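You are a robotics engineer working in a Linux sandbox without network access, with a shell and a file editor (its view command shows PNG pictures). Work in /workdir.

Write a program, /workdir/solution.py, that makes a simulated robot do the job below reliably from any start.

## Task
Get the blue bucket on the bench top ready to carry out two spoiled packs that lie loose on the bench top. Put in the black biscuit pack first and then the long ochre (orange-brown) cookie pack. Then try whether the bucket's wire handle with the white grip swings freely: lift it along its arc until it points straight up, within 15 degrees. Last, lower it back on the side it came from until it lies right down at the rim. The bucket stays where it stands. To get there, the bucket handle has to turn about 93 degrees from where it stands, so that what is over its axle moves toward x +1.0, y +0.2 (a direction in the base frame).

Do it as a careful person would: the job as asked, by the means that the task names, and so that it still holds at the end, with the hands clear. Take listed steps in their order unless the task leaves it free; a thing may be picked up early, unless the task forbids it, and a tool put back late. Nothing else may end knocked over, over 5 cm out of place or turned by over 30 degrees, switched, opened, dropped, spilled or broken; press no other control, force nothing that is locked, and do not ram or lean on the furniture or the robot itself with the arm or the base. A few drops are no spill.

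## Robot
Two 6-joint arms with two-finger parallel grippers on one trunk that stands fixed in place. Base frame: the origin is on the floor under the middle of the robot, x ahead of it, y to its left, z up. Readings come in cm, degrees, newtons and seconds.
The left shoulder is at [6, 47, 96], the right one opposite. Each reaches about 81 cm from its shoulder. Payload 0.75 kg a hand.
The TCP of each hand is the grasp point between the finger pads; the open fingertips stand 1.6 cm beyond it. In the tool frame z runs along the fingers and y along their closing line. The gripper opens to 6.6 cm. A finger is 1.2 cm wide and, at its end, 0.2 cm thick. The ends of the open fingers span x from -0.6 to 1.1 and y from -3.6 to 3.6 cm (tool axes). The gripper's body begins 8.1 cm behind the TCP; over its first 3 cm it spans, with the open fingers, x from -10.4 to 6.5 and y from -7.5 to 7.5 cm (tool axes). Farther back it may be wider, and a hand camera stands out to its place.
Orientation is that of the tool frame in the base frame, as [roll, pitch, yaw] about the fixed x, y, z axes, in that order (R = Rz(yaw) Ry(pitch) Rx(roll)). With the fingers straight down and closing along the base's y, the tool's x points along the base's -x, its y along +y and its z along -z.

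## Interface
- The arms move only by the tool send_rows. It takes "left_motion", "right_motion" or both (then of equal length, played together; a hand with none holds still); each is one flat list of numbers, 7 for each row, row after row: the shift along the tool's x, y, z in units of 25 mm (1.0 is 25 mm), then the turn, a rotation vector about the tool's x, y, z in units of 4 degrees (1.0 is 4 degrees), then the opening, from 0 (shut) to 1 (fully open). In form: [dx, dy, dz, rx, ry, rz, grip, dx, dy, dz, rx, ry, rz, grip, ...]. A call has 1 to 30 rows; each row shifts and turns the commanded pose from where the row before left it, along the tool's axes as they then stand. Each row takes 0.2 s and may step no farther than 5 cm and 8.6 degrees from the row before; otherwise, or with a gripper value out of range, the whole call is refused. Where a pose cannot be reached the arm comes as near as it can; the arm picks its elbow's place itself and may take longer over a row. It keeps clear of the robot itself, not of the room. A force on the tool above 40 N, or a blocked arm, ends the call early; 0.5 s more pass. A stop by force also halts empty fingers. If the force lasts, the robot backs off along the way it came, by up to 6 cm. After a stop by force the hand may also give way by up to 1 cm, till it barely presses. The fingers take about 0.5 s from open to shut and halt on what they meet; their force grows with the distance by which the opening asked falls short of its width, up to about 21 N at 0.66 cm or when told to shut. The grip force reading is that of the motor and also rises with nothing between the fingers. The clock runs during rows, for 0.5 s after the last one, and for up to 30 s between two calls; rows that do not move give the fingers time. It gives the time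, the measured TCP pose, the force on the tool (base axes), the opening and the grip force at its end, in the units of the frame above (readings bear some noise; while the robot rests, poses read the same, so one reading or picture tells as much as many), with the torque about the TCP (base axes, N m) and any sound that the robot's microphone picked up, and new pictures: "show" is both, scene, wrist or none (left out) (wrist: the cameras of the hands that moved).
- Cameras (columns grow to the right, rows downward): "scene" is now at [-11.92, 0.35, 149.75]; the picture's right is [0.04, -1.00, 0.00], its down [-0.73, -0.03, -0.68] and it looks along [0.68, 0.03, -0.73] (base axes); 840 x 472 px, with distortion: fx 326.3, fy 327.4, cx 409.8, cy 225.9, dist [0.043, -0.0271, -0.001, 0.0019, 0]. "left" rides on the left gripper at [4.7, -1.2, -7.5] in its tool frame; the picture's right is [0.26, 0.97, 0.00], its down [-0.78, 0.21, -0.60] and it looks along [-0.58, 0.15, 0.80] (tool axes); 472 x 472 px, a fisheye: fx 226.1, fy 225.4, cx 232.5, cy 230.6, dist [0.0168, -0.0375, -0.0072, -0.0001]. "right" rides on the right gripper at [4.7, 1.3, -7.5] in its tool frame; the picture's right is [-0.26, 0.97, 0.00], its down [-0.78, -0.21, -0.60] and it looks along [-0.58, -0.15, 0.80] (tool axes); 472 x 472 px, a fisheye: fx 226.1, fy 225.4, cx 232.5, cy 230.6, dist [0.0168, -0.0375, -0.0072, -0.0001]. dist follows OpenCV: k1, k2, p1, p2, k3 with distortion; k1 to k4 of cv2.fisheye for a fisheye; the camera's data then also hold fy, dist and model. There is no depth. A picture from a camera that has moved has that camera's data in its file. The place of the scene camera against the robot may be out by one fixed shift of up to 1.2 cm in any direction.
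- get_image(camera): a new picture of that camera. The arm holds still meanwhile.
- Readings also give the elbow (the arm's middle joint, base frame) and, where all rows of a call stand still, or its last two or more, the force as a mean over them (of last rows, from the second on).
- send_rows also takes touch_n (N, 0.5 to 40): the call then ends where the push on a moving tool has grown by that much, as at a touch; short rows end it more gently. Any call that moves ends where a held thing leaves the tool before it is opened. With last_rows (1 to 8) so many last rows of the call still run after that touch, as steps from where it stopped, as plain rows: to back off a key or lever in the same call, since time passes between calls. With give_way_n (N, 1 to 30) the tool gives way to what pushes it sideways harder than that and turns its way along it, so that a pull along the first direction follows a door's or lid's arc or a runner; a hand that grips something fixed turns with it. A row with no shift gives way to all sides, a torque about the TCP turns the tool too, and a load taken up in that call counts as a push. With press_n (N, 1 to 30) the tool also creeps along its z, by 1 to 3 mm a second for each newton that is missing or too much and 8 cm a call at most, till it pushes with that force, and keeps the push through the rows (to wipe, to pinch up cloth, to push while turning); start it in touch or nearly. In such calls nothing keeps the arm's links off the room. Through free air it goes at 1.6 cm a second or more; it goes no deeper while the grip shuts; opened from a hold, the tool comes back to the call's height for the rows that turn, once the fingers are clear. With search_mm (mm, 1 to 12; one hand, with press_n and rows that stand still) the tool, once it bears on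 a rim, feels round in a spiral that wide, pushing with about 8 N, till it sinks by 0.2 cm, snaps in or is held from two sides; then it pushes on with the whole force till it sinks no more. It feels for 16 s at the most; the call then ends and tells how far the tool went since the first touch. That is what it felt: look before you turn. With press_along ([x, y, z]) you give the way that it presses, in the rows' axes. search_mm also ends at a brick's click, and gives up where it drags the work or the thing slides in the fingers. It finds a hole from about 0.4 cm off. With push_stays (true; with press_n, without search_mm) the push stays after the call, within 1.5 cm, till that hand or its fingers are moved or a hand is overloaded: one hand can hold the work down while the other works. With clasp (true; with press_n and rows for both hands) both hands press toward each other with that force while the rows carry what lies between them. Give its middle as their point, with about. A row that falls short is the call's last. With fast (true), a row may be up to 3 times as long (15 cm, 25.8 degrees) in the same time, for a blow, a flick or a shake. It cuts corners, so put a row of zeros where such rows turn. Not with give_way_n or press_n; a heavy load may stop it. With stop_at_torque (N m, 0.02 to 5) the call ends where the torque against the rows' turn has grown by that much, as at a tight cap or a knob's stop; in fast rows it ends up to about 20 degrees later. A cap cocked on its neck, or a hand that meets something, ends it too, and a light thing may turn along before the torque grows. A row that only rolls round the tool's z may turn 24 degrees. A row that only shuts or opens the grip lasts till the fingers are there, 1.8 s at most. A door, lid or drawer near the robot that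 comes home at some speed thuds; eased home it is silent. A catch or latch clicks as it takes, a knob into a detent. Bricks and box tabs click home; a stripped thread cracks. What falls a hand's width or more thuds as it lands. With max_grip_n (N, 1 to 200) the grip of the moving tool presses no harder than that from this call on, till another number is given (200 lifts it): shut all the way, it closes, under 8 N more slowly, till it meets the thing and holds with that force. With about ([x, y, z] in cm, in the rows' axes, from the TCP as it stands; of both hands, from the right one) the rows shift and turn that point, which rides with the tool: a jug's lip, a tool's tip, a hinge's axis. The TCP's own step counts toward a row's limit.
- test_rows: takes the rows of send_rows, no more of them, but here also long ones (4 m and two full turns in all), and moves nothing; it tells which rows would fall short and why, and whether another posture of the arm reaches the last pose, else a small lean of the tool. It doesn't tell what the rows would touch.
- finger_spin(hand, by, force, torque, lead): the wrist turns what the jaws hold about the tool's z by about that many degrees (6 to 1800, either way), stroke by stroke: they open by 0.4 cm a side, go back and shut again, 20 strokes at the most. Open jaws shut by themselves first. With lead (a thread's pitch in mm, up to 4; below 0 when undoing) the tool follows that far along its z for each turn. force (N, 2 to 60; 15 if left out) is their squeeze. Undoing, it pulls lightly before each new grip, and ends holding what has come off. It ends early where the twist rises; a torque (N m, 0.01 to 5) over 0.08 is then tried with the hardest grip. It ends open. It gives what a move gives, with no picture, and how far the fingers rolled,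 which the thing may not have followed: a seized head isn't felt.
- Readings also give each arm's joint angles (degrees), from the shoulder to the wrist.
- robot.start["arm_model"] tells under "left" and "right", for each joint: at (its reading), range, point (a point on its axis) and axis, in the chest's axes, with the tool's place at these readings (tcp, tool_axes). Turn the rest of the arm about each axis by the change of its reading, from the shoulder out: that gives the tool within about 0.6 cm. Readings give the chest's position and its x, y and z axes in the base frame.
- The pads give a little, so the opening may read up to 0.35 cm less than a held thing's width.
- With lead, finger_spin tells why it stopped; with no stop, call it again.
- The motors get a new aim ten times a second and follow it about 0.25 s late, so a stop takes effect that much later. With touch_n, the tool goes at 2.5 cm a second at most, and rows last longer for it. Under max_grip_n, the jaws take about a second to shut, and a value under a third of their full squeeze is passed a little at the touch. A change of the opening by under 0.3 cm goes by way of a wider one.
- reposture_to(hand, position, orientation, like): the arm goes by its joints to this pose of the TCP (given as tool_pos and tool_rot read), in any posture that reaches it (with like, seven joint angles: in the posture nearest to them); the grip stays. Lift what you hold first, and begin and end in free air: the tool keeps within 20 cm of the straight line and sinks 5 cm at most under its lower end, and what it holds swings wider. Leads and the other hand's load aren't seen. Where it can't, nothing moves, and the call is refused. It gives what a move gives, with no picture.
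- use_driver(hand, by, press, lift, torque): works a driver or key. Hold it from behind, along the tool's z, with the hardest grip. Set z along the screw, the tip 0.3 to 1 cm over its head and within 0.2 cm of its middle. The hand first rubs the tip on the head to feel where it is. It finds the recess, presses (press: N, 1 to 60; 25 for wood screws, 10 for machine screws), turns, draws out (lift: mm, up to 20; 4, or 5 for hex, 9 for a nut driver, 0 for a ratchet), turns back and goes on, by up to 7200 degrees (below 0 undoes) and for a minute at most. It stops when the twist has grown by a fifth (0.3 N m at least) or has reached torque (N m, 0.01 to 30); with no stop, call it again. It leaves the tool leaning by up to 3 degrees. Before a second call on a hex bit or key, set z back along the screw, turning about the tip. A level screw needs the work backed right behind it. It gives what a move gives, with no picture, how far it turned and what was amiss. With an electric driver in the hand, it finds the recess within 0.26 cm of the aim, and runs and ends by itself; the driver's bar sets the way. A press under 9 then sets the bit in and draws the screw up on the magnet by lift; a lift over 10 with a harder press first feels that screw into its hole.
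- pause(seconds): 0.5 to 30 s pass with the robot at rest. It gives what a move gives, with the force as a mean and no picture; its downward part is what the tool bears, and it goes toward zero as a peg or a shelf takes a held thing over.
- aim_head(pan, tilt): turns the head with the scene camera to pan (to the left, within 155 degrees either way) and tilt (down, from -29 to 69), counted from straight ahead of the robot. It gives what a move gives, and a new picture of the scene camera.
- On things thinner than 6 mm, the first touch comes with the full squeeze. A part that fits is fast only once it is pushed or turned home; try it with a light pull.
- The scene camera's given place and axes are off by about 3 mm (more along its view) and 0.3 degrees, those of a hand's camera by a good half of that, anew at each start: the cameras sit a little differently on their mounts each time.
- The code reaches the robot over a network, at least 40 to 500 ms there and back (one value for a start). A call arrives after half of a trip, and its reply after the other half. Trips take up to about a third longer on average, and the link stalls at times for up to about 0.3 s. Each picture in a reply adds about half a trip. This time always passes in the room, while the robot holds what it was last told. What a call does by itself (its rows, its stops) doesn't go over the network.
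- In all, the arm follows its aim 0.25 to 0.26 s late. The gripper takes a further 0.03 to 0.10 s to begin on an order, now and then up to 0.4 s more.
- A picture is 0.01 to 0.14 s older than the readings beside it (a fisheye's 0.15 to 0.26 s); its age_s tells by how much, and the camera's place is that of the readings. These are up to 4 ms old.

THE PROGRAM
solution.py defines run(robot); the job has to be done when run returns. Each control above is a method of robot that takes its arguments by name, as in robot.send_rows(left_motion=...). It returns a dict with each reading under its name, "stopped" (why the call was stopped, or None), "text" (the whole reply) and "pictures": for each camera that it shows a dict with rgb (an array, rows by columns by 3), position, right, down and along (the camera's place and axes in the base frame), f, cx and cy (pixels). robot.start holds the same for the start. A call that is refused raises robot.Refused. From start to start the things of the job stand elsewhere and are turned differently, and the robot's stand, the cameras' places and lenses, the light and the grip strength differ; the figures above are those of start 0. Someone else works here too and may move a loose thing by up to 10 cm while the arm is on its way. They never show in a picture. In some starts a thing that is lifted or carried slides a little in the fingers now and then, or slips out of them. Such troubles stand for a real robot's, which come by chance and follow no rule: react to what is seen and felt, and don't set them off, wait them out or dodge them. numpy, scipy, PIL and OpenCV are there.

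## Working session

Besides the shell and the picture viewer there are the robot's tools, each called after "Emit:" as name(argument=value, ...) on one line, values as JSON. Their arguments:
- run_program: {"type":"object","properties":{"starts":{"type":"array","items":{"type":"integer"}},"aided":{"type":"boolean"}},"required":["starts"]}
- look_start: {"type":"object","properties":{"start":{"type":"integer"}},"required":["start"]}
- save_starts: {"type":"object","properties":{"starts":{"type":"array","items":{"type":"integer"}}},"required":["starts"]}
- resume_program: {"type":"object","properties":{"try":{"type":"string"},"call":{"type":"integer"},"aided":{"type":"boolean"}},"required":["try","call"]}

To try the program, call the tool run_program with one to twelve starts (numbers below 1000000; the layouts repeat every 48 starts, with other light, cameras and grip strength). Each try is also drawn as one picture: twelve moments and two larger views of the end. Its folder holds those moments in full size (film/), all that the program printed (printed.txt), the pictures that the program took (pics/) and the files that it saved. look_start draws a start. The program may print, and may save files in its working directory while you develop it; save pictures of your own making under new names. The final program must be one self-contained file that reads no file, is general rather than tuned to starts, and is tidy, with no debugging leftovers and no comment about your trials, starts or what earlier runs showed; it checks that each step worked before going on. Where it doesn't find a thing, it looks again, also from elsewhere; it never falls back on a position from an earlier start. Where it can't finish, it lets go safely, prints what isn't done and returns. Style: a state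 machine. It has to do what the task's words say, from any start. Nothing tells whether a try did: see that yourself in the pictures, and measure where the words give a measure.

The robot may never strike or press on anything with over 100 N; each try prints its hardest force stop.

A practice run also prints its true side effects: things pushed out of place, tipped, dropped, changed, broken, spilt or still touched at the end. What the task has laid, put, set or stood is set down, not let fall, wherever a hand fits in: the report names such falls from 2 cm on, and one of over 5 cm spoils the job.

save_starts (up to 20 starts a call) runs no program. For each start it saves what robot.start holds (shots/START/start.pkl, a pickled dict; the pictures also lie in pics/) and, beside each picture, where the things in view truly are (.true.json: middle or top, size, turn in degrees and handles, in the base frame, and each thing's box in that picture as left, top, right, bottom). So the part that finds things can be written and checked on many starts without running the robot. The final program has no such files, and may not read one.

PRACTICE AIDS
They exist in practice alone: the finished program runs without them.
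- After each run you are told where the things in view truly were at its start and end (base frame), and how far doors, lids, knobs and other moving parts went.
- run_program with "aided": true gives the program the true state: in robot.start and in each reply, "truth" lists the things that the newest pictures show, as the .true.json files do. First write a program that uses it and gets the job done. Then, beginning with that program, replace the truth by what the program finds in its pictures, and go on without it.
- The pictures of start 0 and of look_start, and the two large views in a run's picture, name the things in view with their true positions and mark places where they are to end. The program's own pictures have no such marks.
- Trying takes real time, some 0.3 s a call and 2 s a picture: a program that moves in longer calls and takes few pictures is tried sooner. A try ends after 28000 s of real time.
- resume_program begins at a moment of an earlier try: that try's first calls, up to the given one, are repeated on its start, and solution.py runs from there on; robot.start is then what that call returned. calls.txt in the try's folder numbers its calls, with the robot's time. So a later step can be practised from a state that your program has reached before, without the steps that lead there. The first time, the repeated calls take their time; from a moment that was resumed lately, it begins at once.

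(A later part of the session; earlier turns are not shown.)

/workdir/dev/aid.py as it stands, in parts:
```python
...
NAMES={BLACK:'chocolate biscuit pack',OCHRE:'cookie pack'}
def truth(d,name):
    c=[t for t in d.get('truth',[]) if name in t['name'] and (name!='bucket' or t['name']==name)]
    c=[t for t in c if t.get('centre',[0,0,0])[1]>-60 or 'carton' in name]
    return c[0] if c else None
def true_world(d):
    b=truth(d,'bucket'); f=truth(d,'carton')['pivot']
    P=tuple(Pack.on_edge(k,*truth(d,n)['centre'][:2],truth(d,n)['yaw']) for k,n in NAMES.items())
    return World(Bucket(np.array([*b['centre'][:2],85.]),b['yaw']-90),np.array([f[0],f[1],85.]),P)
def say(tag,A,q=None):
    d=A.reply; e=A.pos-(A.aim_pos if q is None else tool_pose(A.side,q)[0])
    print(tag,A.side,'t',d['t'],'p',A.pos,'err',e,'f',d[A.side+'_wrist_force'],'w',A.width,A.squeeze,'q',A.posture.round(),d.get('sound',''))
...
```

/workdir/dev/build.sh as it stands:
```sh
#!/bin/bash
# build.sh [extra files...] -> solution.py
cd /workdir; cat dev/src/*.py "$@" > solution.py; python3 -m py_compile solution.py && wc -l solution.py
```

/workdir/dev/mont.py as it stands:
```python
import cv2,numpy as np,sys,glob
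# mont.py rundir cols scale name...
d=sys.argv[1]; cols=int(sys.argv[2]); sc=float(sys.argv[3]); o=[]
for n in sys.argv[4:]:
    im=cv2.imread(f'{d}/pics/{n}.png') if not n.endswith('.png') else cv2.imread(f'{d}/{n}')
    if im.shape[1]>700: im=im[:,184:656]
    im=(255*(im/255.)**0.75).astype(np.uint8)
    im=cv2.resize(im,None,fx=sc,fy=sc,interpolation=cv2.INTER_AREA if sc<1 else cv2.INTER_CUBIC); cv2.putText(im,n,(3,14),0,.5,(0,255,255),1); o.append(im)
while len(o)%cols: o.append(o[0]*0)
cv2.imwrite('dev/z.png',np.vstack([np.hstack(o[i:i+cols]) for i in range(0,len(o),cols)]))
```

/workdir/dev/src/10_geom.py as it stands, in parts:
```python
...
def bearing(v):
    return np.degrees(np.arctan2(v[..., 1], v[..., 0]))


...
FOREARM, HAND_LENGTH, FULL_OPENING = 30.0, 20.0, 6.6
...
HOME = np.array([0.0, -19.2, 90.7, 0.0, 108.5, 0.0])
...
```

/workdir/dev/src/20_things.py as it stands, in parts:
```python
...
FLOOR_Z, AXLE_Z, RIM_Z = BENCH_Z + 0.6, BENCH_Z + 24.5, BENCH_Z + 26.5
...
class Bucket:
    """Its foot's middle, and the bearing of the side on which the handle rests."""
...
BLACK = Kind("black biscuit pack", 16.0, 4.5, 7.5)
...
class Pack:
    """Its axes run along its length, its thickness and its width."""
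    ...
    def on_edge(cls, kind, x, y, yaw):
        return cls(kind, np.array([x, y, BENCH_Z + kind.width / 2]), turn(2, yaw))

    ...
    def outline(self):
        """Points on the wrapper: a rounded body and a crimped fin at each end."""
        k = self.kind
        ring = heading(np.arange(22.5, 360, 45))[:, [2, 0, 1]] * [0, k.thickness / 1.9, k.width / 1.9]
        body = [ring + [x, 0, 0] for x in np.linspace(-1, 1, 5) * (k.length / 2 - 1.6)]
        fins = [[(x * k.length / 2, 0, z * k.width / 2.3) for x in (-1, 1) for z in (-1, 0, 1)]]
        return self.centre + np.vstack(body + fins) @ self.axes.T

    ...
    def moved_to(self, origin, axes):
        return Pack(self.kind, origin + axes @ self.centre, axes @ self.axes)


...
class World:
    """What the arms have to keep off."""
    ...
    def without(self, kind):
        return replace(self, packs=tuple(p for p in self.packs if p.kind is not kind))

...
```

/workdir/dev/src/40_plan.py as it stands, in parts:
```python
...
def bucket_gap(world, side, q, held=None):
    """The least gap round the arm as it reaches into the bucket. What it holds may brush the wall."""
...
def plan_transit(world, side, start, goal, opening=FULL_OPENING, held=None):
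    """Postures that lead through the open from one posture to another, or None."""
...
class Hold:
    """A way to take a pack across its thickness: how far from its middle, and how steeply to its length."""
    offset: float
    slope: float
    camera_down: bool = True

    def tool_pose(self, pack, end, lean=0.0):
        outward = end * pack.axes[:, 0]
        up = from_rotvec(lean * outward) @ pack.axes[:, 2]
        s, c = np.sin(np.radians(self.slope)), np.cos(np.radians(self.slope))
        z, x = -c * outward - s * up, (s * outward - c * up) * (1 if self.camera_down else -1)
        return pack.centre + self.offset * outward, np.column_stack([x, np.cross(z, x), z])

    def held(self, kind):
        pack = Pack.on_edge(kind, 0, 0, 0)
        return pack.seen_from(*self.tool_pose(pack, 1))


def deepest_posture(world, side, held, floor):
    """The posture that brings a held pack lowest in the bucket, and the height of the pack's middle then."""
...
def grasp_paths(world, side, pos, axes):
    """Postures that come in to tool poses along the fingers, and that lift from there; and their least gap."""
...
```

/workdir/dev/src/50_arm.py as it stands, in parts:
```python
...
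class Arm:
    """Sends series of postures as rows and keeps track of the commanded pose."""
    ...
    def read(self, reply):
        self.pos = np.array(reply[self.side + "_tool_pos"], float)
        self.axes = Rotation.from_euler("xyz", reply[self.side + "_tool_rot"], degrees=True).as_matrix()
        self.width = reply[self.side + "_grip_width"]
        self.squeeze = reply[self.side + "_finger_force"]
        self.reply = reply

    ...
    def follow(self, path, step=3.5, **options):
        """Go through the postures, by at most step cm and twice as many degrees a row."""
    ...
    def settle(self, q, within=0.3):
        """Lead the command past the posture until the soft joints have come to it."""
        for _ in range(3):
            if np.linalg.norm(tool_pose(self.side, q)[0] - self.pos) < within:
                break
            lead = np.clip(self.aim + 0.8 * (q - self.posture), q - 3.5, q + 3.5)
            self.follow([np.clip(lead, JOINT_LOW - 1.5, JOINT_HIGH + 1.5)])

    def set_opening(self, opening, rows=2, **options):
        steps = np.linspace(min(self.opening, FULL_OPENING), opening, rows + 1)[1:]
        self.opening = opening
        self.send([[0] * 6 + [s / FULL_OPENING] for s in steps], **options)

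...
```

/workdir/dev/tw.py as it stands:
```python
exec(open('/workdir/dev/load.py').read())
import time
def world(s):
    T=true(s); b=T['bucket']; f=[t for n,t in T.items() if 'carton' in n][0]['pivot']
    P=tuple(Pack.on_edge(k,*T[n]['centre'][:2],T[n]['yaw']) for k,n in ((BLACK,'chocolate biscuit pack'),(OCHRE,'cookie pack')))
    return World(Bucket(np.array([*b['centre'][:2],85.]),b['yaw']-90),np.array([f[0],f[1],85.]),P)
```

View /workdir/dev/z.png

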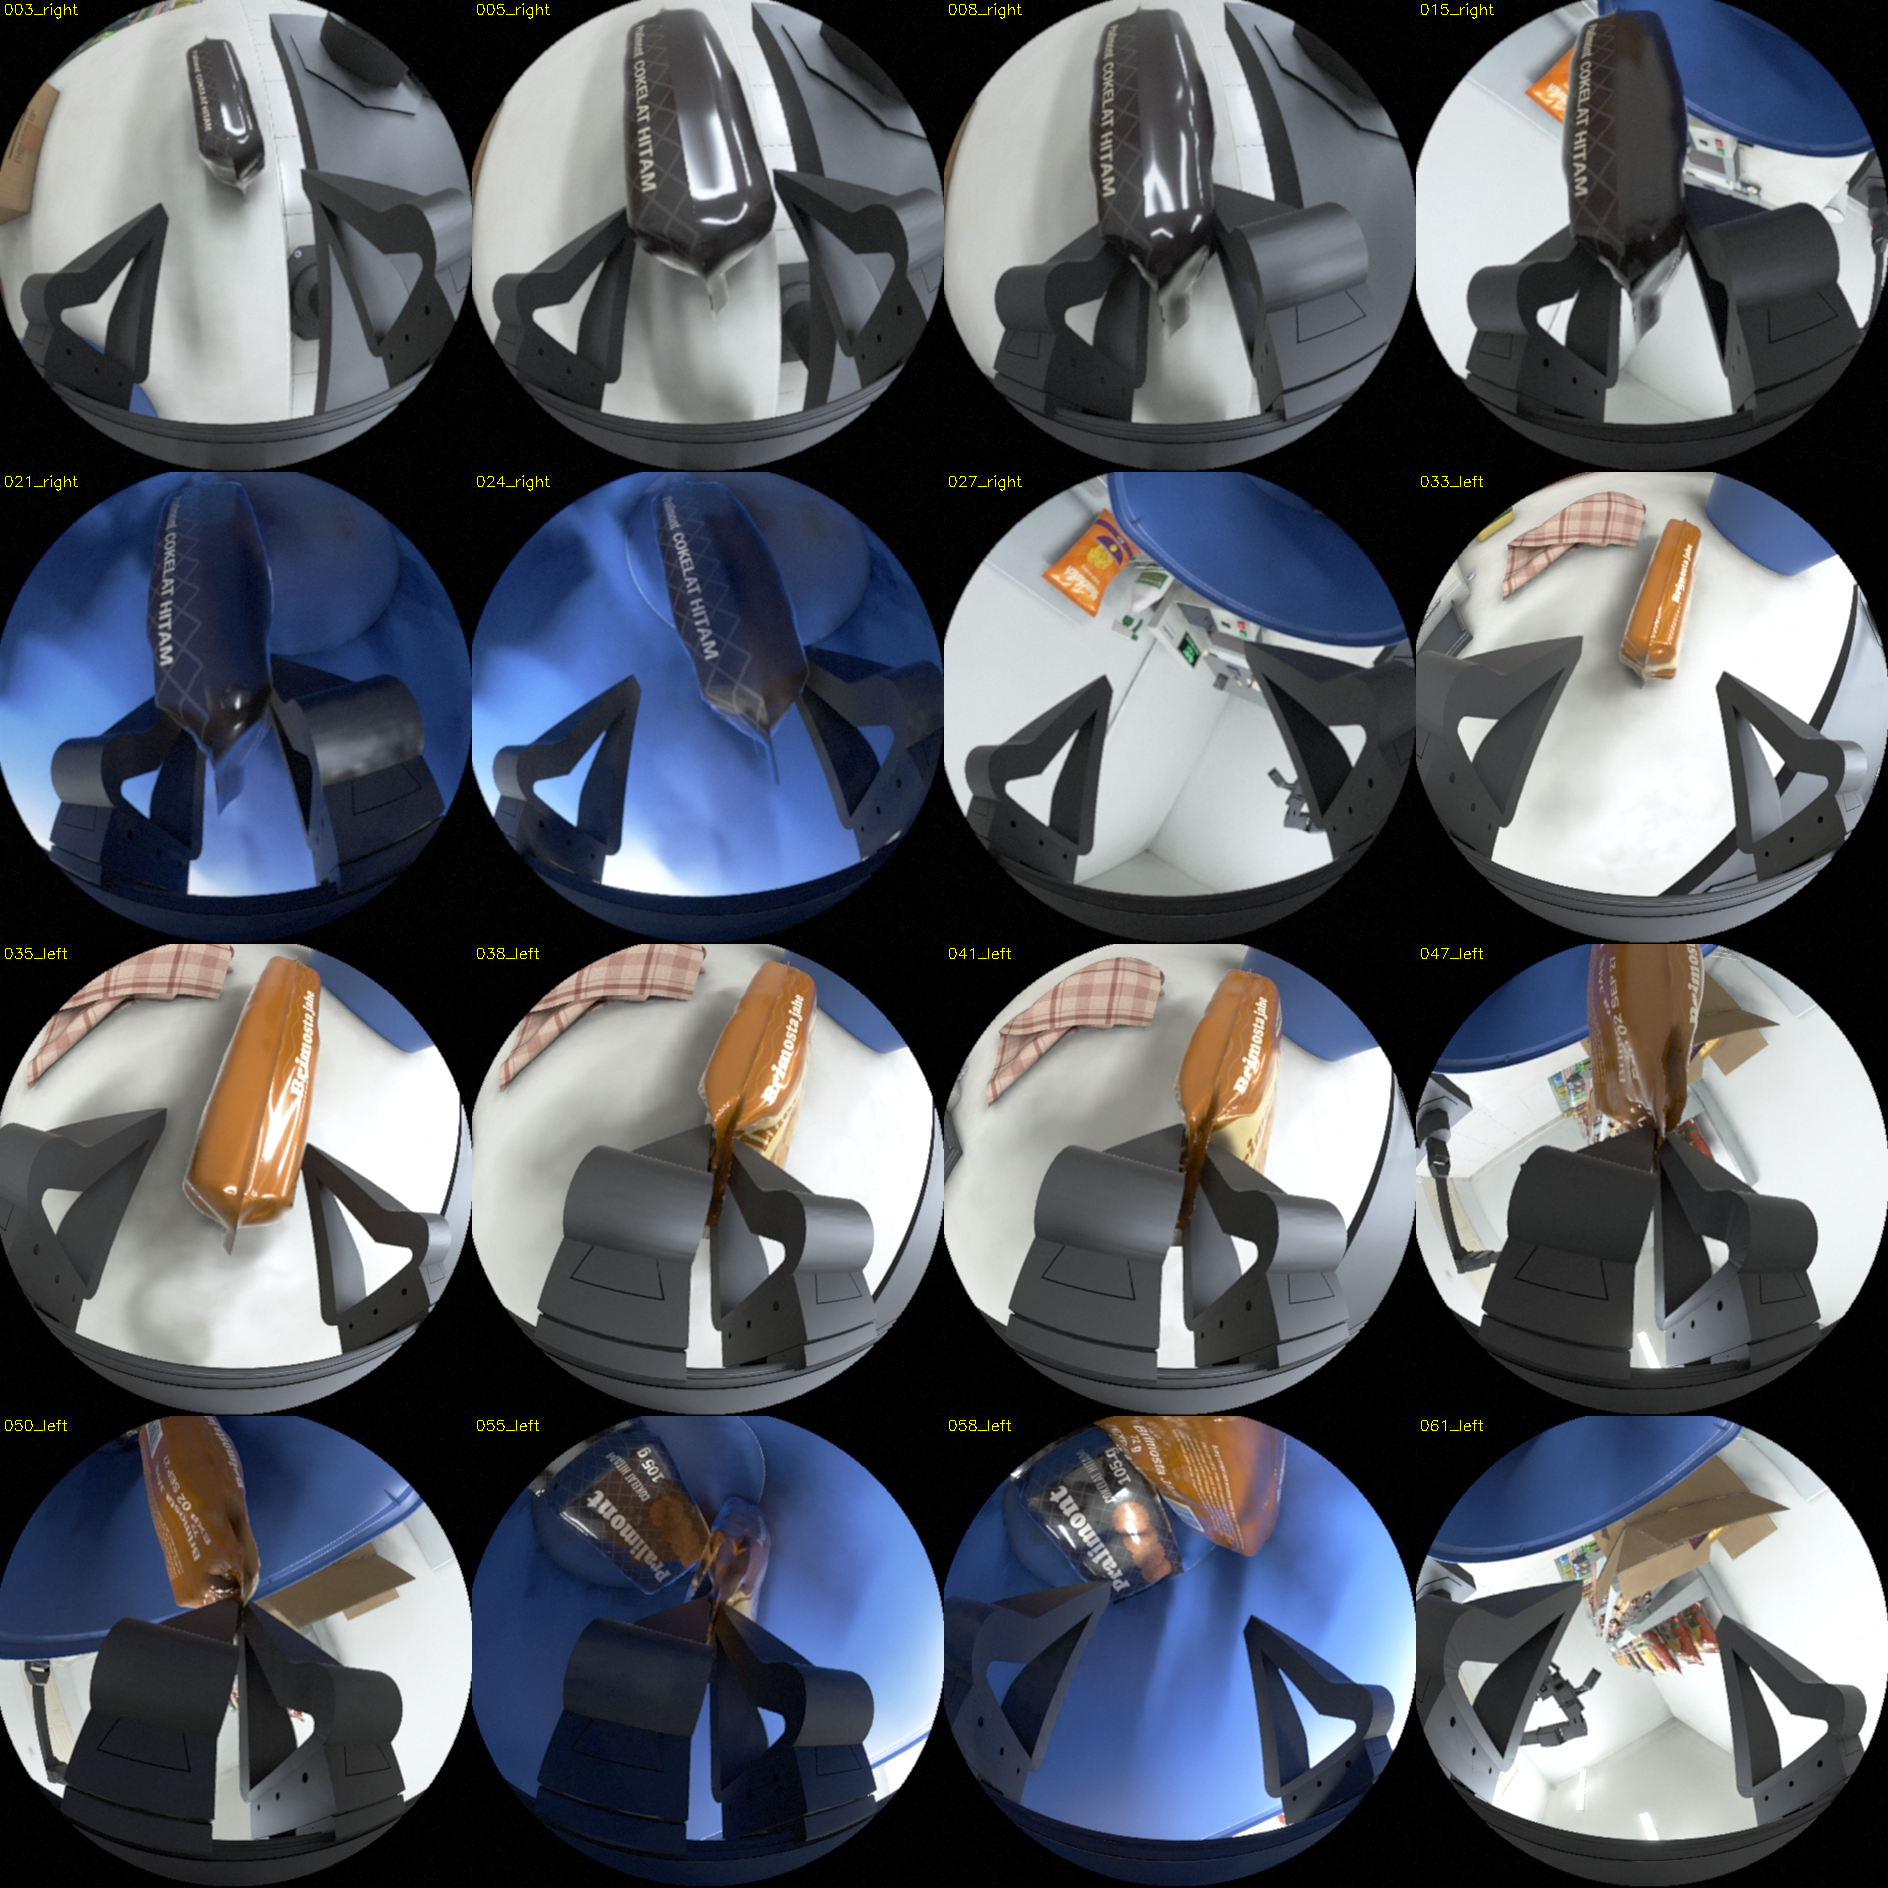

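```bash
cd /workdir && python3 - <<'E'
p='dev/src/40_plan.py'; s=open(p).read()
s=s.replace('''    slope: float
    camera_down''','''    slope: float
    rise: float = 0.0
    camera_down''').replace("return pack.centre + self.offset * outward,","return pack.centre + self.offset * outward + self.rise * pack.axes[:, 2],")
open(p,'w').write(s)
E
cat > dev/e6.py <<'E'
def run(robot):
    W=true_world(robot.start)
    for side,pack in list(zip(('right','left'),W.packs))[::-1]:
        A=Arm(robot,side); W=W.without(pack.kind); name=NAMES[pack.kind]
        def tell(tag,held=None):
            e=robot.get_image(camera=side); t=truth(e,name); say(tag,A)
            if t and 'corners' in t: print('    ',t['centre'],t['corners'],t['top_z'],'in tool',(np.array(t['centre'])-A.pos)@A.axes, 'planned',held.centre if held else '')
        yaw=bearing(pack.axes[:,0])
        for h,steps in (((0,90,0),True),((0,90,1.5),True),((3,75,1.5),False),((3.5,70,2.5),False)):
            opts=[]
            for cd in (True,False):
                for end in (1,-1):
                    hold=Hold(*h,cd); ap,lift,gap=grasp_paths(W,side,*hold.tool_pose(pack,end)); opts.append((gap-abs(ap[0,5])*.01,hold,end,ap,lift))
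            _,hold,end,ap,lift=max(opts,key=lambda o:o[0]); held=hold.held(pack.kind); print(hold)
            A.follow(plan_transit(replace(W,packs=W.packs+(pack,)),side,A.aim,ap[0])); A.settle(ap[0])
            A.follow(ap,1.5); A.settle(ap[-1]); tell('at')
            if steps:
                for o in (5,4,3,2,1): A.set_opening(o,1); print('  ask',o,'width',A.width,'force',A.squeeze)
            A.set_opening(0,1); tell('shut',held)
            A.follow(lift,1.5); tell('lift',held)
            robot.get_image(camera='scene')
            A.follow(lift[::-1],1.0); A.settle(ap[-1]); A.set_opening(FULL_OPENING,4); A.follow(ap[::-1],2); tell('back')
            t=truth(robot.get_image(camera='scene'),name)
            pack=Pack.on_edge(pack.kind,*t['centre'][:2],yaw); print(t)
        A.follow(plan_transit(W,side,A.aim,HOME)); say('home',A)
E
dev/build.sh dev/aid.py dev/e6.py
cat > dev/t1.py <<'E'
exec(open('/workdir/dev/tw.py').read())
for D in (54,58,61,63,65,67):
    W=World(Bucket(np.array([6+D*.707,-47+D*.707,85.]),0),np.array([100,-47,85.]))
    print(D)
    for h in (Hold(0,90,1.5),Hold(0,90,2.5),Hold(3.5,75,1.5),Hold(3.5,75,2.5),Hold(3.5,75,2.5,False),Hold(4,60,1.5),Hold(4,60,2.5),Hold(4,60,2.5,False),Hold(4.5,45,2)):
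        t=time.time(); held=h.held(BLACK); q,c=deepest_posture(W,'right',held,FLOOR_Z-.4); t1=time.time()-t
        p=held.moved_to(*tool_pose('right',q))
        print('  ',h,'cost %.1f com %.1f low %.1f gap %.1f elev %.0f'%(c-FLOOR_Z,p.centre[2]-FLOOR_Z,p.outline()[:,2].min()-FLOOR_Z,bucket_gap(W,'right',q,held),np.degrees(np.arcsin(abs(p.axes[2,0])))),q.round())
E
python3 dev/t1.py | sed 's/np.float64//; s/Hold//; s/camera_down=//'
```

```text
655 solution.py
54
   (offset=0, slope=90, rise=1.5, True) cost 6.4 com 5.5 low 1.8 gap 1.0 elev 0 [44. 33. 67.  0. 79. 20.]
   (offset=0, slope=90, rise=2.5, True) cost 5.4 com 4.5 low 0.8 gap 1.0 elev 0 [44. 33. 67.  0. 79. 24.]
   (offset=3.5, slope=75, rise=1.5, True) cost 5.6 com 4.7 low -0.4 gap 1.0 elev 14 [ 44.  33.  67.   0.  78. -57.]
   (offset=3.5, slope=75, rise=2.5, True) cost 5.0 com 4.1 low -0.4 gap 1.0 elev 8 [44. 30. 73. -0. 70.  0.]
   (offset=3.5, slope=75, rise=2.5, False) cost 5.7 com 4.8 low -0.4 gap 1.0 elev 15 [ 45.  40.  53.  -1.  85. -82.]
   (offset=4, slope=60, rise=1.5, True) cost 5.9 com 5.6 low -0.4 gap 1.9 elev 21 [ 44.  30.  71.  -0.  71. -15.]
   (offset=4, slope=60, rise=2.5, True) cost 5.5 com 4.9 low -0.4 gap 1.6 elev 16 [44. 26. 77.  0. 63. -1.]
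   (offset=4, slope=60, rise=2.5, False) cost 7.0 com 7.0 low -0.4 gap 2.5 elev 40 [ 43.  26.  74.   8.  58. -77.]
   (offset=4.5, slope=45, rise=2, True) cost 6.6 com 5.9 low -0.4 gap 1.3 elev 24 [44. 22. 82.  4. 55. -8.]
58
   (offset=0, slope=90, rise=1.5, True) cost 7.6 com 6.7 low 2.5 gap 1.0 elev 5 [ 44.  37.  57.   0.  80. -29.]
   (offset=0, slope=90, rise=2.5, True) cost 6.6 com 5.7 low 1.5 gap 1.0 elev 5 [44. 37. 57.  0. 80.  1.]
   (offset=3.5, slope=75, rise=1.5, True) cost 7.0 com 6.1 low 1.2 gap 1.0 elev 11 [45. 38. 56. -0. 82. -1.]
   (offset=3.5, slope=75, rise=2.5, True) cost 6.0 com 5.1 low 0.3 gap 1.0 elev 11 [45. 38. 57.  0. 82. -4.]
   (offset=3.5, slope=75, rise=2.5, False) cost 6.1 com 5.2 low -0.4 gap 1.0 elev 18 [45. 38. 56.  0. 74. 72.]
   (offset=4, slope=60, rise=1.5, True) cost 6.4 com 5.5 low -0.4 gap 1.0 elev 21 [44. 35. 62.  0. 74. -8.]
   (offset=4, slope=60, rise=2.5, True) cost 5.9 com 5.0 low -0.4 gap 1.1 elev 16 [44. 34. 64.  0. 69. -2.]
   (offset=4, slope=60, rise=2.5, False) cost 7.0 com 7.0 low -0.4 gap 2.5 elev 40 [ 45.  35.  58.  -0.  65. -56.]
   (offset=4.5, slope=45, rise=2, True) cost 6.7 com 6.1 low -0.4 gap 1.5 elev 27 [46. 32. 65. -3. 65. 15.]
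61
   (offset=0, slope=90, rise=1.5, True) cost 8.6 com 7.7 low 2.9 gap 1.0 elev 11 [45. 42. 48.  0. 79. -1.]
   (offset=0, slope=90, rise=2.5, True) cost 7.6 com 6.7 low 1.9 gap 1.0 elev 11 [45. 42. 48. -0. 79. -0.]
   (offset=3.5, slope=75, rise=1.5, True) cost 8.3 com 7.4 low 3.0 gap 1.0 elev 7 [45. 44. 44.  0. 85. -1.]
   (offset=3.5, slope=75, rise=2.5, True) cost 7.3 com 6.4 low 2.0 gap 1.0 elev 7 [45. 44. 44. -0. 84.  1.]
   (offset=3.5, slope=75, rise=2.5, False) cost 6.9 com 6.0 low -0.4 gap 1.0 elev 26 [ 45.  42.  47.  -0.  74. -46.]
   (offset=4, slope=60, rise=1.5, True) cost 7.3 com 6.4 low 0.4 gap 1.0 elev 22 [45. 44. 44. -0. 84. -1.]
   (offset=4, slope=60, rise=2.5, True) cost 6.4 com 5.5 low -0.4 gap 1.0 elev 21 [45. 43. 46. -0. 82.  0.]
   (offset=4, slope=60, rise=2.5, False) cost 7.1 com 6.3 low -0.4 gap 1.1 elev 31 [45. 44. 44.  0. 74. 81.]
   (offset=4.5, slope=45, rise=2, True) cost 6.8 com 6.0 low -0.4 gap 1.1 elev 25 [45. 37. 57.  0. 66.  1.]
63
   (offset=0, slope=90, rise=1.5, True) cost 9.5 com 8.6 low 3.3 gap 1.0 elev 15 [45. 46. 40. -0. 79.  1.]
   (offset=0, slope=90, rise=2.5, True) cost 8.5 com 7.6 low 2.4 gap 1.0 elev 15 [45. 46. 39. -0. 80.  1.]
   (offset=3.5, slope=75, rise=1.5, True) cost 9.3 com 8.4 low 4.6 gap 1.0 elev 2 [45. 47. 37. -0. 83. -2.]
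   (offset=3.5, slope=75, rise=2.5, True) cost 8.3 com 7.4 low 3.6 gap 1.0 elev 2 [45. 47. 37. -0. 83. -2.]
   (offset=3.5, slope=75, rise=2.5, False) cost 7.4 com 6.5 low -0.4 gap 1.0 elev 31 [ 45.  46.  39.   0.  76. -28.]
   (offset=4, slope=60, rise=1.5, True) cost 8.4 com 7.5 low 2.0 gap 1.0 elev 17 [45. 47. 37.  0. 83. -2.]
   (offset=4, slope=60, rise=2.5, True) cost 7.4 com 6.5 low 1.1 gap 1.0 elev 17 [45. 47. 37.  0. 83. -1.]
   (offset=4, slope=60, rise=2.5, False) cost 7.5 com 6.6 low -0.4 gap 1.0 elev 34 [45. 47. 37.  0. 76. 72.]
   (offset=4.5, slope=45, rise=2, True) cost 7.1 com 6.2 low -0.4 gap 1.0 elev 27 [45. 44. 43.  0. 75.  1.]
65
   (offset=0, slope=90, rise=1.5, True) cost 10.3 com 9.4 low 3.4 gap 1.0 elev 22 [45. 49. 34.  0. 75. -2.]
   (offset=0, slope=90, rise=2.5, True) cost 9.4 com 8.5 low 2.5 gap 1.0 elev 22 [45. 49. 34. -0. 75. -4.]
   (offset=3.5, slope=75, rise=1.5, True) cost 10.6 com 9.7 low 5.4 gap 1.0 elev 7 [45. 49. 34.  0. 75. -4.]
   (offset=3.5, slope=75, rise=2.5, True) cost 9.7 com 8.8 low 4.6 gap 1.0 elev 5 [46. 51. 30. -2. 80.  4.]
   (offset=3.5, slope=75, rise=2.5, False) cost 7.8 com 6.9 low -0.4 gap 1.0 elev 36 [ 45.  49.  34.   0.  75. -21.]
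   (offset=4, slope=60, rise=1.5, True) cost 9.6 com 8.7 low 4.1 gap 1.0 elev 9 [45. 49. 34. -0. 76. -8.]
   (offset=4, slope=60, rise=2.5, True) cost 8.7 com 7.8 low 3.2 gap 1.0 elev 9 [45. 49. 34. -0. 76. -7.]
   (offset=4, slope=60, rise=2.5, False) cost 8.1 com 7.2 low -0.4 gap 1.0 elev 44 [ 43.  48.  35.   0.  70. -51.]
   (offset=4.5, slope=45, rise=2, True) cost 8.1 com 7.2 low 1.0 gap 1.0 elev 23 [45. 49. 34.  0. 76. -5.]
67
   (offset=0, slope=90, rise=1.5, True) cost 11.6 com 10.7 low 4.2 gap 1.0 elev 27 [45. 54. 24.  0. 75.  0.]
   (offset=0, slope=90, rise=2.5, True) cost 10.7 com 9.8 low 3.0 gap 1.0 elev 31 [45. 49. 34.  0. 67.  0.]
   (offset=3.5, slope=75, rise=1.5, True) cost 12.3 com 11.3 low 6.4 gap 1.0 elev 12 [45. 55. 22.  0. 77.  2.]
   (offset=3.5, slope=75, rise=2.5, True) cost 11.4 com 10.2 low 5.3 gap 0.9 elev 11 [45. 55. 21.  0. 77.  1.]
   (offset=3.5, slope=75, rise=2.5, False) cost 8.6 com 7.7 low -0.3 gap 1.0 elev 46 [45. 49. 34.  0. 67. -0.]
   (offset=4, slope=60, rise=1.5, True) cost 11.4 com 10.3 low 6.2 gap 1.0 elev 4 [ 44.  55.  22.   0.  77. -14.]
   (offset=4, slope=60, rise=2.5, True) cost 10.3 com 9.4 low 5.3 gap 1.0 elev 3 [45. 55. 22. -0. 77.  1.]
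   (offset=4, slope=60, rise=2.5, False) cost 8.7 com 7.8 low -0.4 gap 1.0 elev 53 [46. 54. 22.  0. 75. 30.]
   (offset=4.5, slope=45, rise=2, True) cost 9.8 com 8.7 low 3.1 gap 1.0 elev 18 [45. 55. 21. -0. 77. -8.]
```

Emit:
run_program(starts=[20], aided=true)

```text
start 20: the program crashed; ended at 11 s after 7 calls; force stops 0; side effects: cookies ginger is still touched; picture: runs/011_start20/film.png
truly, at the start (base frame, cm): chocolate biscuit pack middle [25.8, -34.0, 88.7], turned 96.0 degrees; bucket middle [47.4, -2.0, 98.2], turned -92.0 degrees; cookie pack middle [44.1, 25.7, 88.3], turned -57.0 degrees; bucket handle middle [34.1, -1.5, 108.8], turned to 93.0 degrees (shut 93.0, open -93.0); stock carton left flap middle [53.8, -42.0, 108.6], turned to 52.3 degrees (shut -90.0, open 60.0); clear key middle [64.0, 44.5, 93.3], slid to -0.0 (shut 0.0, open 0.3); print key middle [64.0, 49.5, 93.3], slid to -0.0 (shut 0.0, open 0.3)
truly, at the end (base frame, cm): chocolate biscuit pack middle [25.8, -34.0, 88.7], turned 96.0 degrees; bucket middle [47.4, -2.0, 98.2], turned -92.0 degrees; cookie pack middle [43.8, 25.6, 88.3]; bucket handle middle [34.1, -1.5, 108.8], turned to 93.0 degrees (shut 93.0, open -93.0); checked cloth middle [58.5, 24.4, 86.9], its own corners [[55.6, 23.6, 85.1], [61.9, 17.8, 85.3], [52.6, 22.1, 85.2], [56.0, 37.9, 85.5]], 17% lying open; stock carton left flap middle [53.8, -42.0, 108.6], turned to 52.3 degrees (shut -90.0, open 60.0); sponge middle [76.0, 33.0, 86.6], turned 0.0 degrees; station power switch middle [69.6, 47.0, 93.2], turned to 12.0 degrees (shut -12.0, open 12.0); label roll lid middle [79.3, 47.0, 93.1], turned to -0.0 degrees (shut 0.0, open 93.0)
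truly, parts that move: bucket handle turns from 93 (shut) to -93 (open) degrees: 93 at the start, 93 to 93 on the way, 93 at the end; stock carton left flap turns from -90 (shut) to 60 (open) degrees: 52.3 at the start, 52.3 to 52.3 on the way, 52.3 at the end; clear key slides from 0 (shut) to 3 (open) mm: -0 at the start, -0 to -0 on the way, -0 at the end; print key slides from 0 (shut) to 3 (open) mm: -0 at the start, -0 to -0 on the way, -0 at the end; station power switch turns from -12 (shut) to 12 (open) degrees: 12 at the start, 12 to 12 on the way, 12 at the end; label roll lid turns from 0 (shut) to 93 (open) degrees: -0 at the start, -0 to -0 on the way, -0 at the end
Hold(offset=0, slope=90, rise=0, camera_down=False)
at left t 7.8 p [44.16 25.71 88.4 ] err [0.15 0.   0.3 ] f [1.4, -1.6, 5.3] w 6.59 0.2 q [-29.  22.  94.   0.  64.  28.] 
  ask 5 width 5.0 force 0.1
Traceback (most recent call last):
  File "solution.py", line 648, in run
    for o in (5,4,3,2,1): A.set_opening(o,1); print('  ask',o,'width',A.width,'force',A.squeeze)
                          ~~~~~~~~~~~~~^^^^^
  File "solution.py", line 604, in set_opening
    self.send([[0] * 6 + [s / FULL_OPENING] for s in steps], **options)
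    ~~~~~~~~~^^^^^^^^^^^^^^^^^^^^^^^^^^^^^^^^^^^^^^^^^^^^^^^^^^^^^^^^^^
  File "solution.py", line 567, in send
    raise Trouble(reply["stopped"])
<run_path>.Trouble: stopped in row 1 (left hand): the held thing left the tool; the commanded pose is now the measured one
```

```bash
cd /workdir && cat >> dev/aid.py <<'E'
_send=Arm.send
def _soft(self,rows,**o):
    try: _send(self,rows,**o)
    except Trouble as e: print('   TROUBLE',e)
E
sed -i 's/^def run(robot):/Arm.send=_soft\ndef run(robot):/' dev/e6.py; dev/build.sh dev/aid.py dev/e6.py
```

```text
660 solution.py
```

Emit:
run_program(starts=[20], aided=true)

```text
start 20: the program crashed; ended at 82 s after 60 calls; force stops 0; side effects: none; picture: runs/012_start20/film.png
truly, at the start (base frame, cm): chocolate biscuit pack middle [25.8, -34.0, 88.7], turned 96.0 degrees; bucket middle [47.4, -2.0, 98.2], turned -92.0 degrees; cookie pack middle [44.1, 25.7, 88.3], turned -57.0 degrees; bucket handle middle [34.1, -1.5, 108.8], turned to 93.0 degrees (shut 93.0, open -93.0); stock carton left flap middle [53.8, -42.0, 108.6], turned to 52.3 degrees (shut -90.0, open 60.0); clear key middle [64.0, 44.5, 93.3], slid to -0.0 (shut 0.0, open 0.3); print key middle [64.0, 49.5, 93.3], slid to -0.0 (shut 0.0, open 0.3)
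truly, at the end (base frame, cm): chocolate biscuit pack middle [25.8, -34.0, 88.7], turned 96.0 degrees; bucket middle [47.4, -2.0, 98.2], turned -92.0 degrees; cookie pack middle [48.8, 29.0, 88.3]; bucket handle middle [34.1, -1.5, 108.8], turned to 93.0 degrees (shut 93.0, open -93.0); checked cloth middle [58.6, 24.7, 86.8], its own corners [[55.6, 23.8, 85.1], [61.7, 17.9, 85.4], [52.6, 22.6, 85.1], [57.2, 38.6, 85.5]], 18% lying open; stock carton left flap middle [53.8, -42.0, 108.6], turned to 52.3 degrees (shut -90.0, open 60.0); clear key middle [64.0, 44.5, 93.3], slid to -0.0 (shut 0.0, open 0.3); print key middle [64.0, 49.5, 93.3], slid to -0.0 (shut 0.0, open 0.3); station power switch middle [69.6, 47.0, 93.2], turned to 12.0 degrees (shut -12.0, open 12.0); sponge middle [76.0, 33.0, 86.6], turned 0.0 degrees; label roll lid middle [79.3, 47.0, 93.1], turned to -0.0 degrees (shut 0.0, open 93.0); part-used label roll middle [80.2, 47.0, 88.5], turned -90.0 degrees
truly, parts that move: bucket handle turns from 93 (shut) to -93 (open) degrees: 93 at the start, 93 to 93 on the way, 93 at the end; stock carton left flap turns from -90 (shut) to 60 (open) degrees: 52.3 at the start, 52.3 to 52.3 on the way, 52.3 at the end; clear key slides from 0 (shut) to 3 (open) mm: -0 at the start, -0 to -0 on the way, -0 at the end; print key slides from 0 (shut) to 3 (open) mm: -0 at the start, -0 to -0 on the way, -0 at the end; station power switch turns from -12 (shut) to 12 (open) degrees: 12 at the start, 12 to 12 on the way, 12 at the end; label roll lid turns from 0 (shut) to 93 (open) degrees: -0 at the start, -0 to -0 on the way, -0 at the end
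t left t 68.1 p [41.53 28.42 89.7 ] err [ 0.24 -0.08  0.47] f [3.7, -1.6, 5.1] w 0.14 30.1 q [-24.   8. 114. -11.  46.  41.] 
     [42.8, 25.9, 88.5] [[48.8, 20.9, 85.4], [39.3, 33.6, 86.2], [36.8, 30.7, 85.5], [44.6, 18.4, 86.4]] 92.2 in tool [-2.4  -0.3   1.88] planned [-2.51  0.    2.23]
lift left t 70.3 p [41.18 28.52 93.74] err [-0.39  0.   -1.11] f [0.9, -0.6, -10.5] w 0.16 29.7 q [-23.   5. 109. -10.  55.  39.] 
     [43.1, 27.3, 91.5] [[50.2, 23.9, 88.3], [39.1, 35.4, 91.3], [36.4, 31.9, 94.8], [47.3, 19.5, 91.6]] 96.4 in tool [-1.47  0.99  2.66] planned [-2.51  0.    2.23]
back left t 81.5 p [40.12 30.43 97.62] err [-0.18 -0.04 -0.92] f [0.9, -0.8, -9.0] w 6.59 0.1 q [-21.  -1. 109. -10.  62.  40.] 
     [48.8, 29.1, 88.3] [[56.5, 30.7, 85.3], [53.9, 35.2, 91.3], [40.7, 25.6, 91.0], [43.7, 22.9, 85.5]] 92.3 in tool [-3.37  6.7  10.38] planned 
{'name': 'cookie pack', 'centre': [48.8, 29.0, 88.3], 'corners': [[56.5, 30.7, 86.2], [54.0, 35.1, 91.4], [40.8, 25.5, 91.1], [43.7, 22.9, 85.4]], 'top_z': 92.3}
Hold(offset=3.5, slope=70, rise=2.5, camera_down=True)
Traceback (most recent call last):
  File "solution.py", line 650, in run
    A.follow(plan_transit(replace(W,packs=W.packs+(pack,)),side,A.aim,ap[0])); A.settle(ap[0])
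             ~~~~~~~~~~~~^^^^^^^^^^^^^^^^^^^^^^^^^^^^^^^^^^^^^^^^^^^^^^^^^^^
  File "solution.py", line 451, in plan_transit
    via, _ = search(cost, guess, (15, 15, 15, 25, 20, 25), rounds=7, count=42)
             ~~~~~~^^^^^^^^^^^^^^^^^^^^^^^^^^^^^^^^^^^^^^^^^^^^^^^^^^^^^^^^^^^
  File "solution.py", line 361, in search
    trials = rng.multivariate_normal(mean, cov, count, method="eigh")
  File "numpy/random/_generator.pyx", line 3922, in numpy.random._generator.Generator.multivariate_normal
numpy.linalg.LinAlgError: Eigenvalues did not converge
```

```bash
cd /workdir && cut -c1-230 runs/012_start20/printed.txt; ls runs/012_start20/pics | grep png | tr '\n' ' '
```

```text
Hold(offset=0, slope=90, rise=0, camera_down=False)
at left t 7.7 p [44.16 25.63 88.4 ] err [ 0.13 -0.07  0.34] f [2.1, -2.8, 5.8] w 6.59 0.2 q [-29.  22.  94.   0.  64.  28.] 
  ask 5 width 5.0 force 0.2
  ask 4 width 3.83 force 2.5
  ask 3 width 3.08 force 6.5
  ask 2 width 1.65 force 18.3
  ask 1 width 1.35 force 19.2
shut left t 15.8 p [44.06 25.69 88.12] err [ 0.03 -0.01  0.06] f [-0.6, -0.7, 3.4] w 1.35 19.1 q [-29.  22.  94.  -0.  64.  28.] 
     [43.4, 25.3, 88.3] [[49.3, 20.5, 85.1], [41.3, 32.6, 87.6], [37.4, 29.8, 85.3], [45.1, 18.0, 86.1]] 91.7 in tool [ 0.03 -0.77 -0.18] planned [0. 0. 0.]
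lift left t 18.7 p [43.85 25.92 91.78] err [-0.25  0.22 -1.57] f [-1.2, 1.2, -8.6] w 1.03 24.0 q [-29.  20.  90.   0.  72.  28.] 
     [43.2, 25.7, 92.0] [[49.2, 20.6, 94.4], [41.1, 33.1, 90.3], [37.2, 30.5, 89.6], [45.3, 18.5, 93.3]] 96.1 in tool [ 0.17 -0.67 -0.2 ] planned [0. 0. 0.]
back left t 31.9 p [43.85 25.81 95.66] err [-0.25  0.11 -1.69] f [-0.8, -0.1, -8.4] w 6.59 0.0 q [-29.  18.  85.   0.  79.  28.] 
     [43.8, 26.1, 88.4] [[50.5, 21.8, 91.4], [39.7, 33.8, 90.8], [37.1, 30.2, 85.5], [46.1, 18.4, 85.6]] 91.9 in tool [-0.01  0.23  7.26] planned 
{'name': 'cookie pack', 'centre': [43.8, 26.1, 88.4], 'corners': [[50.5, 21.8, 91.4], [39.7, 33.8, 90.8], [37.1, 30.2, 85.5], [46.1, 18.4, 85.6]], 'top_z': 91.9}
Hold(offset=0, slope=90, rise=1.5, camera_down=False)
at left t 38.7 p [43.85 26.01 89.92] err [ 0.14 -0.11  0.45] f [1.5, -2.5, 6.5] w 6.59 0.1 q [-29.  20.  94.   0.  66.  28.] 
     [43.8, 26.1, 88.4] [[50.5, 21.8, 91.4], [39.7, 33.8, 90.8], [37.1, 30.2, 85.5], [46.1, 18.4, 85.6]] 91.9 in tool [0.11 0.   1.52] planned 
  ask 5 width 5.0 force 0.0
  ask 4 width 4.0 force 0.2
  ask 3 width 3.02 force 0.6
   TROUBLE stopped in row 1 (left hand): the held thing left the tool; the commanded pose is now the measured one
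  ask 2 width 2.4 force 3.2
  ask 1 width 1.16 force 12.3
shut left t 47.1 p [43.75 26.07 89.64] err [0.01 0.01 0.02] f [-3.0, 1.1, -0.8] w 0.19 22.2 q [-29.  20.  94.   0.  66.  28.] 
     [42.9, 25.5, 88.6] [[49.5, 21.6, 91.4], [40.1, 32.5, 89.9], [35.9, 29.2, 86.4], [45.2, 18.2, 85.5]] 92.2 in tool [-0.02 -1.02  1.04] planned [-0.   0.   1.5]
lift left t 49.3 p [43.55 26.14 93.47] err [-0.25  0.04 -1.38] f [0.5, -0.2, -9.6] w 0.16 21.6 q [-29.  18.  90.  -0.  74.  28.] 
     [42.5, 26.0, 92.5] [[48.9, 21.2, 94.3], [38.3, 33.6, 91.7], [35.9, 30.7, 91.2], [44.1, 18.9, 89.5]] 97.1 in tool [ 0.43 -0.94  0.99] planned [-0.   0.   1.5]
back left t 58.1 p [43.76 26.04 97.53] err [-0.04 -0.06 -1.32] f [-0.2, -0.4, -8.3] w 6.59 0.1 q [-29.  17.  84.  -0.  81.  28.] 
     [43.2, 26.0, 88.4] [[49.5, 21.2, 91.4], [39.7, 34.0, 90.8], [36.9, 30.7, 85.5], [44.8, 18.2, 85.7]] 92.1 in tool [ 0.05 -0.35  9.14] planned 
{'name': 'cookie pack', 'centre': [43.2, 26.0, 88.4], 'corners': [[49.5, 21.2, 91.4], [39.7, 34.0, 90.8], [36.9, 30.7, 85.5], [44.8, 18.2, 85.7]], 'top_z': 92.1}
Hold(offset=3, slope=75, rise=1.5, camera_down=True)
at left t 65.3 p [41.64 28.44 89.98] err [ 0.35 -0.06  0.75] f [3.1, 0.7, 6.2] w 6.59 0.1 q [-23.   8. 113. -11.  46.  41.] 
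     [43.2, 26.0, 88.4] [[49.5, 21.2, 91.4], [39.7, 34.0, 90.8], [36.9, 30.7, 85.5], [44.8, 18.2, 85.7]] 92.1 in tool [-2.38 -0.01  2.28] planned 
shut left t 68.1 p [41.53 28.42 89.7 ] err [ 0.24 -0.08  0.47] f [3.7, -1.6, 5.1] w 0.14 30.1 q [-24.   8. 114. -11.  46.  41.] 
     [42.8, 25.9, 88.5] [[48.8, 20.9, 85.4], [39.3, 33.6, 86.2], [36.8, 30.7, 85.5], [44.6, 18.4, 86.4]] 92.2 in tool [-2.4  -0.3   1.88] planned [-2.51  0.    2.23]
lift left t 70.3 p [41.18 28.52 93.74] err [-0.39  0.   -1.11] f [0.9, -0.6, -10.5] w 0.16 29.7 q [-23.   5. 109. -10.  55.  39.] 
     [43.1, 27.3, 91.5] [[50.2, 23.9, 88.3], [39.1, 35.4, 91.3], [36.4, 31.9, 94.8], [47.3, 19.5, 91.6]] 96.4 in tool [-1.47  0.99  2.66] planned [-2.51  0.    2.23]
back left t 81.5 p [40.12 30.43 97.62] err [-0.18 -0.04 -0.92] f [0.9, -0.8, -9.0] w 6.59 0.1 q [-21.  -1. 109. -10.  62.  40.] 
     [48.8, 29.1, 88.3] [[56.5, 30.7, 85.3], [53.9, 35.2, 91.3], [40.7, 25.6, 91.0], [43.7, 22.9, 85.5]] 92.3 in tool [-3.37  6.7  10.38] planned 
{'name': 'cookie pack', 'centre': [48.8, 29.0, 88.3], 'corners': [[56.5, 30.7, 86.2], [54.0, 35.1, 91.4], [40.8, 25.5, 91.1], [43.7, 22.9, 85.4]], 'top_z': 92.3}
Hold(offset=3.5, slope=70, rise=2.5, camera_down=True)
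Traceback (most recent call last):
  File "solution.py", line 650, in run
    A.follow(plan_transit(replace(W,packs=W.packs+(pack,)),side,A.aim,ap[0])); A.settle(ap[0])
             ~~~~~~~~~~~~^^^^^^^^^^^^^^^^^^^^^^^^^^^^^^^^^^^^^^^^^^^^^^^^^^^
  File "solution.py", line 451, in plan_transit
    via, _ = search(cost, guess, (15, 15, 15, 25, 20, 25), rounds=7, count=42)
             ~~~~~~^^^^^^^^^^^^^^^^^^^^^^^^^^^^^^^^^^^^^^^^^^^^^^^^^^^^^^^^^^^
  File "solution.py", line 361, in search
    trials = rng.multivariate_normal(mean, cov, count, method="eigh")
  File "numpy/random/_generator.pyx", line 3922, in numpy.random._generator.Generator.multivariate_normal
numpy.linalg.LinAlgError: Eigenvalues did not converge
000_left.png 000_right.png 000_scene.png 006_left.png 014_left.png 017_left.png 018_scene.png 024_left.png 025_scene.png 031_left.png 039_left.png 042_left.png 043_scene.png 049_left.png 050_scene.png 056_left.png 058_left.png 061_left.png 062_scene.png 070_left.png 071_scene.png 
```

```bash
cd /workdir && python3 dev/mont.py runs/012_start20 4 1 006_left 014_left 017_left 024_left 031_left 039_left 042_left 049_left 056_left 058_left 061_left 070_left; cat runs/012_start20/calls.txt | cut -c1-150 | tail -22
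```

```text
39 56.1 s send_rows
40 58.1 s send_rows
41 58.4 s get_image
42 58.8 s get_image
43 60.6 s send_rows
44 61.7 s send_rows
45 64.1 s send_rows
46 65.3 s send_rows
47 65.6 s get_image
48 68.1 s send_rows
49 68.4 s get_image
50 70.3 s send_rows
51 70.6 s get_image
52 71.0 s get_image
53 73.4 s send_rows
54 74.6 s send_rows
55 75.8 s send_rows
56 76.9 s send_rows
57 79.3 s send_rows
58 81.5 s send_rows
59 81.8 s get_image
60 82.2 s get_image
```

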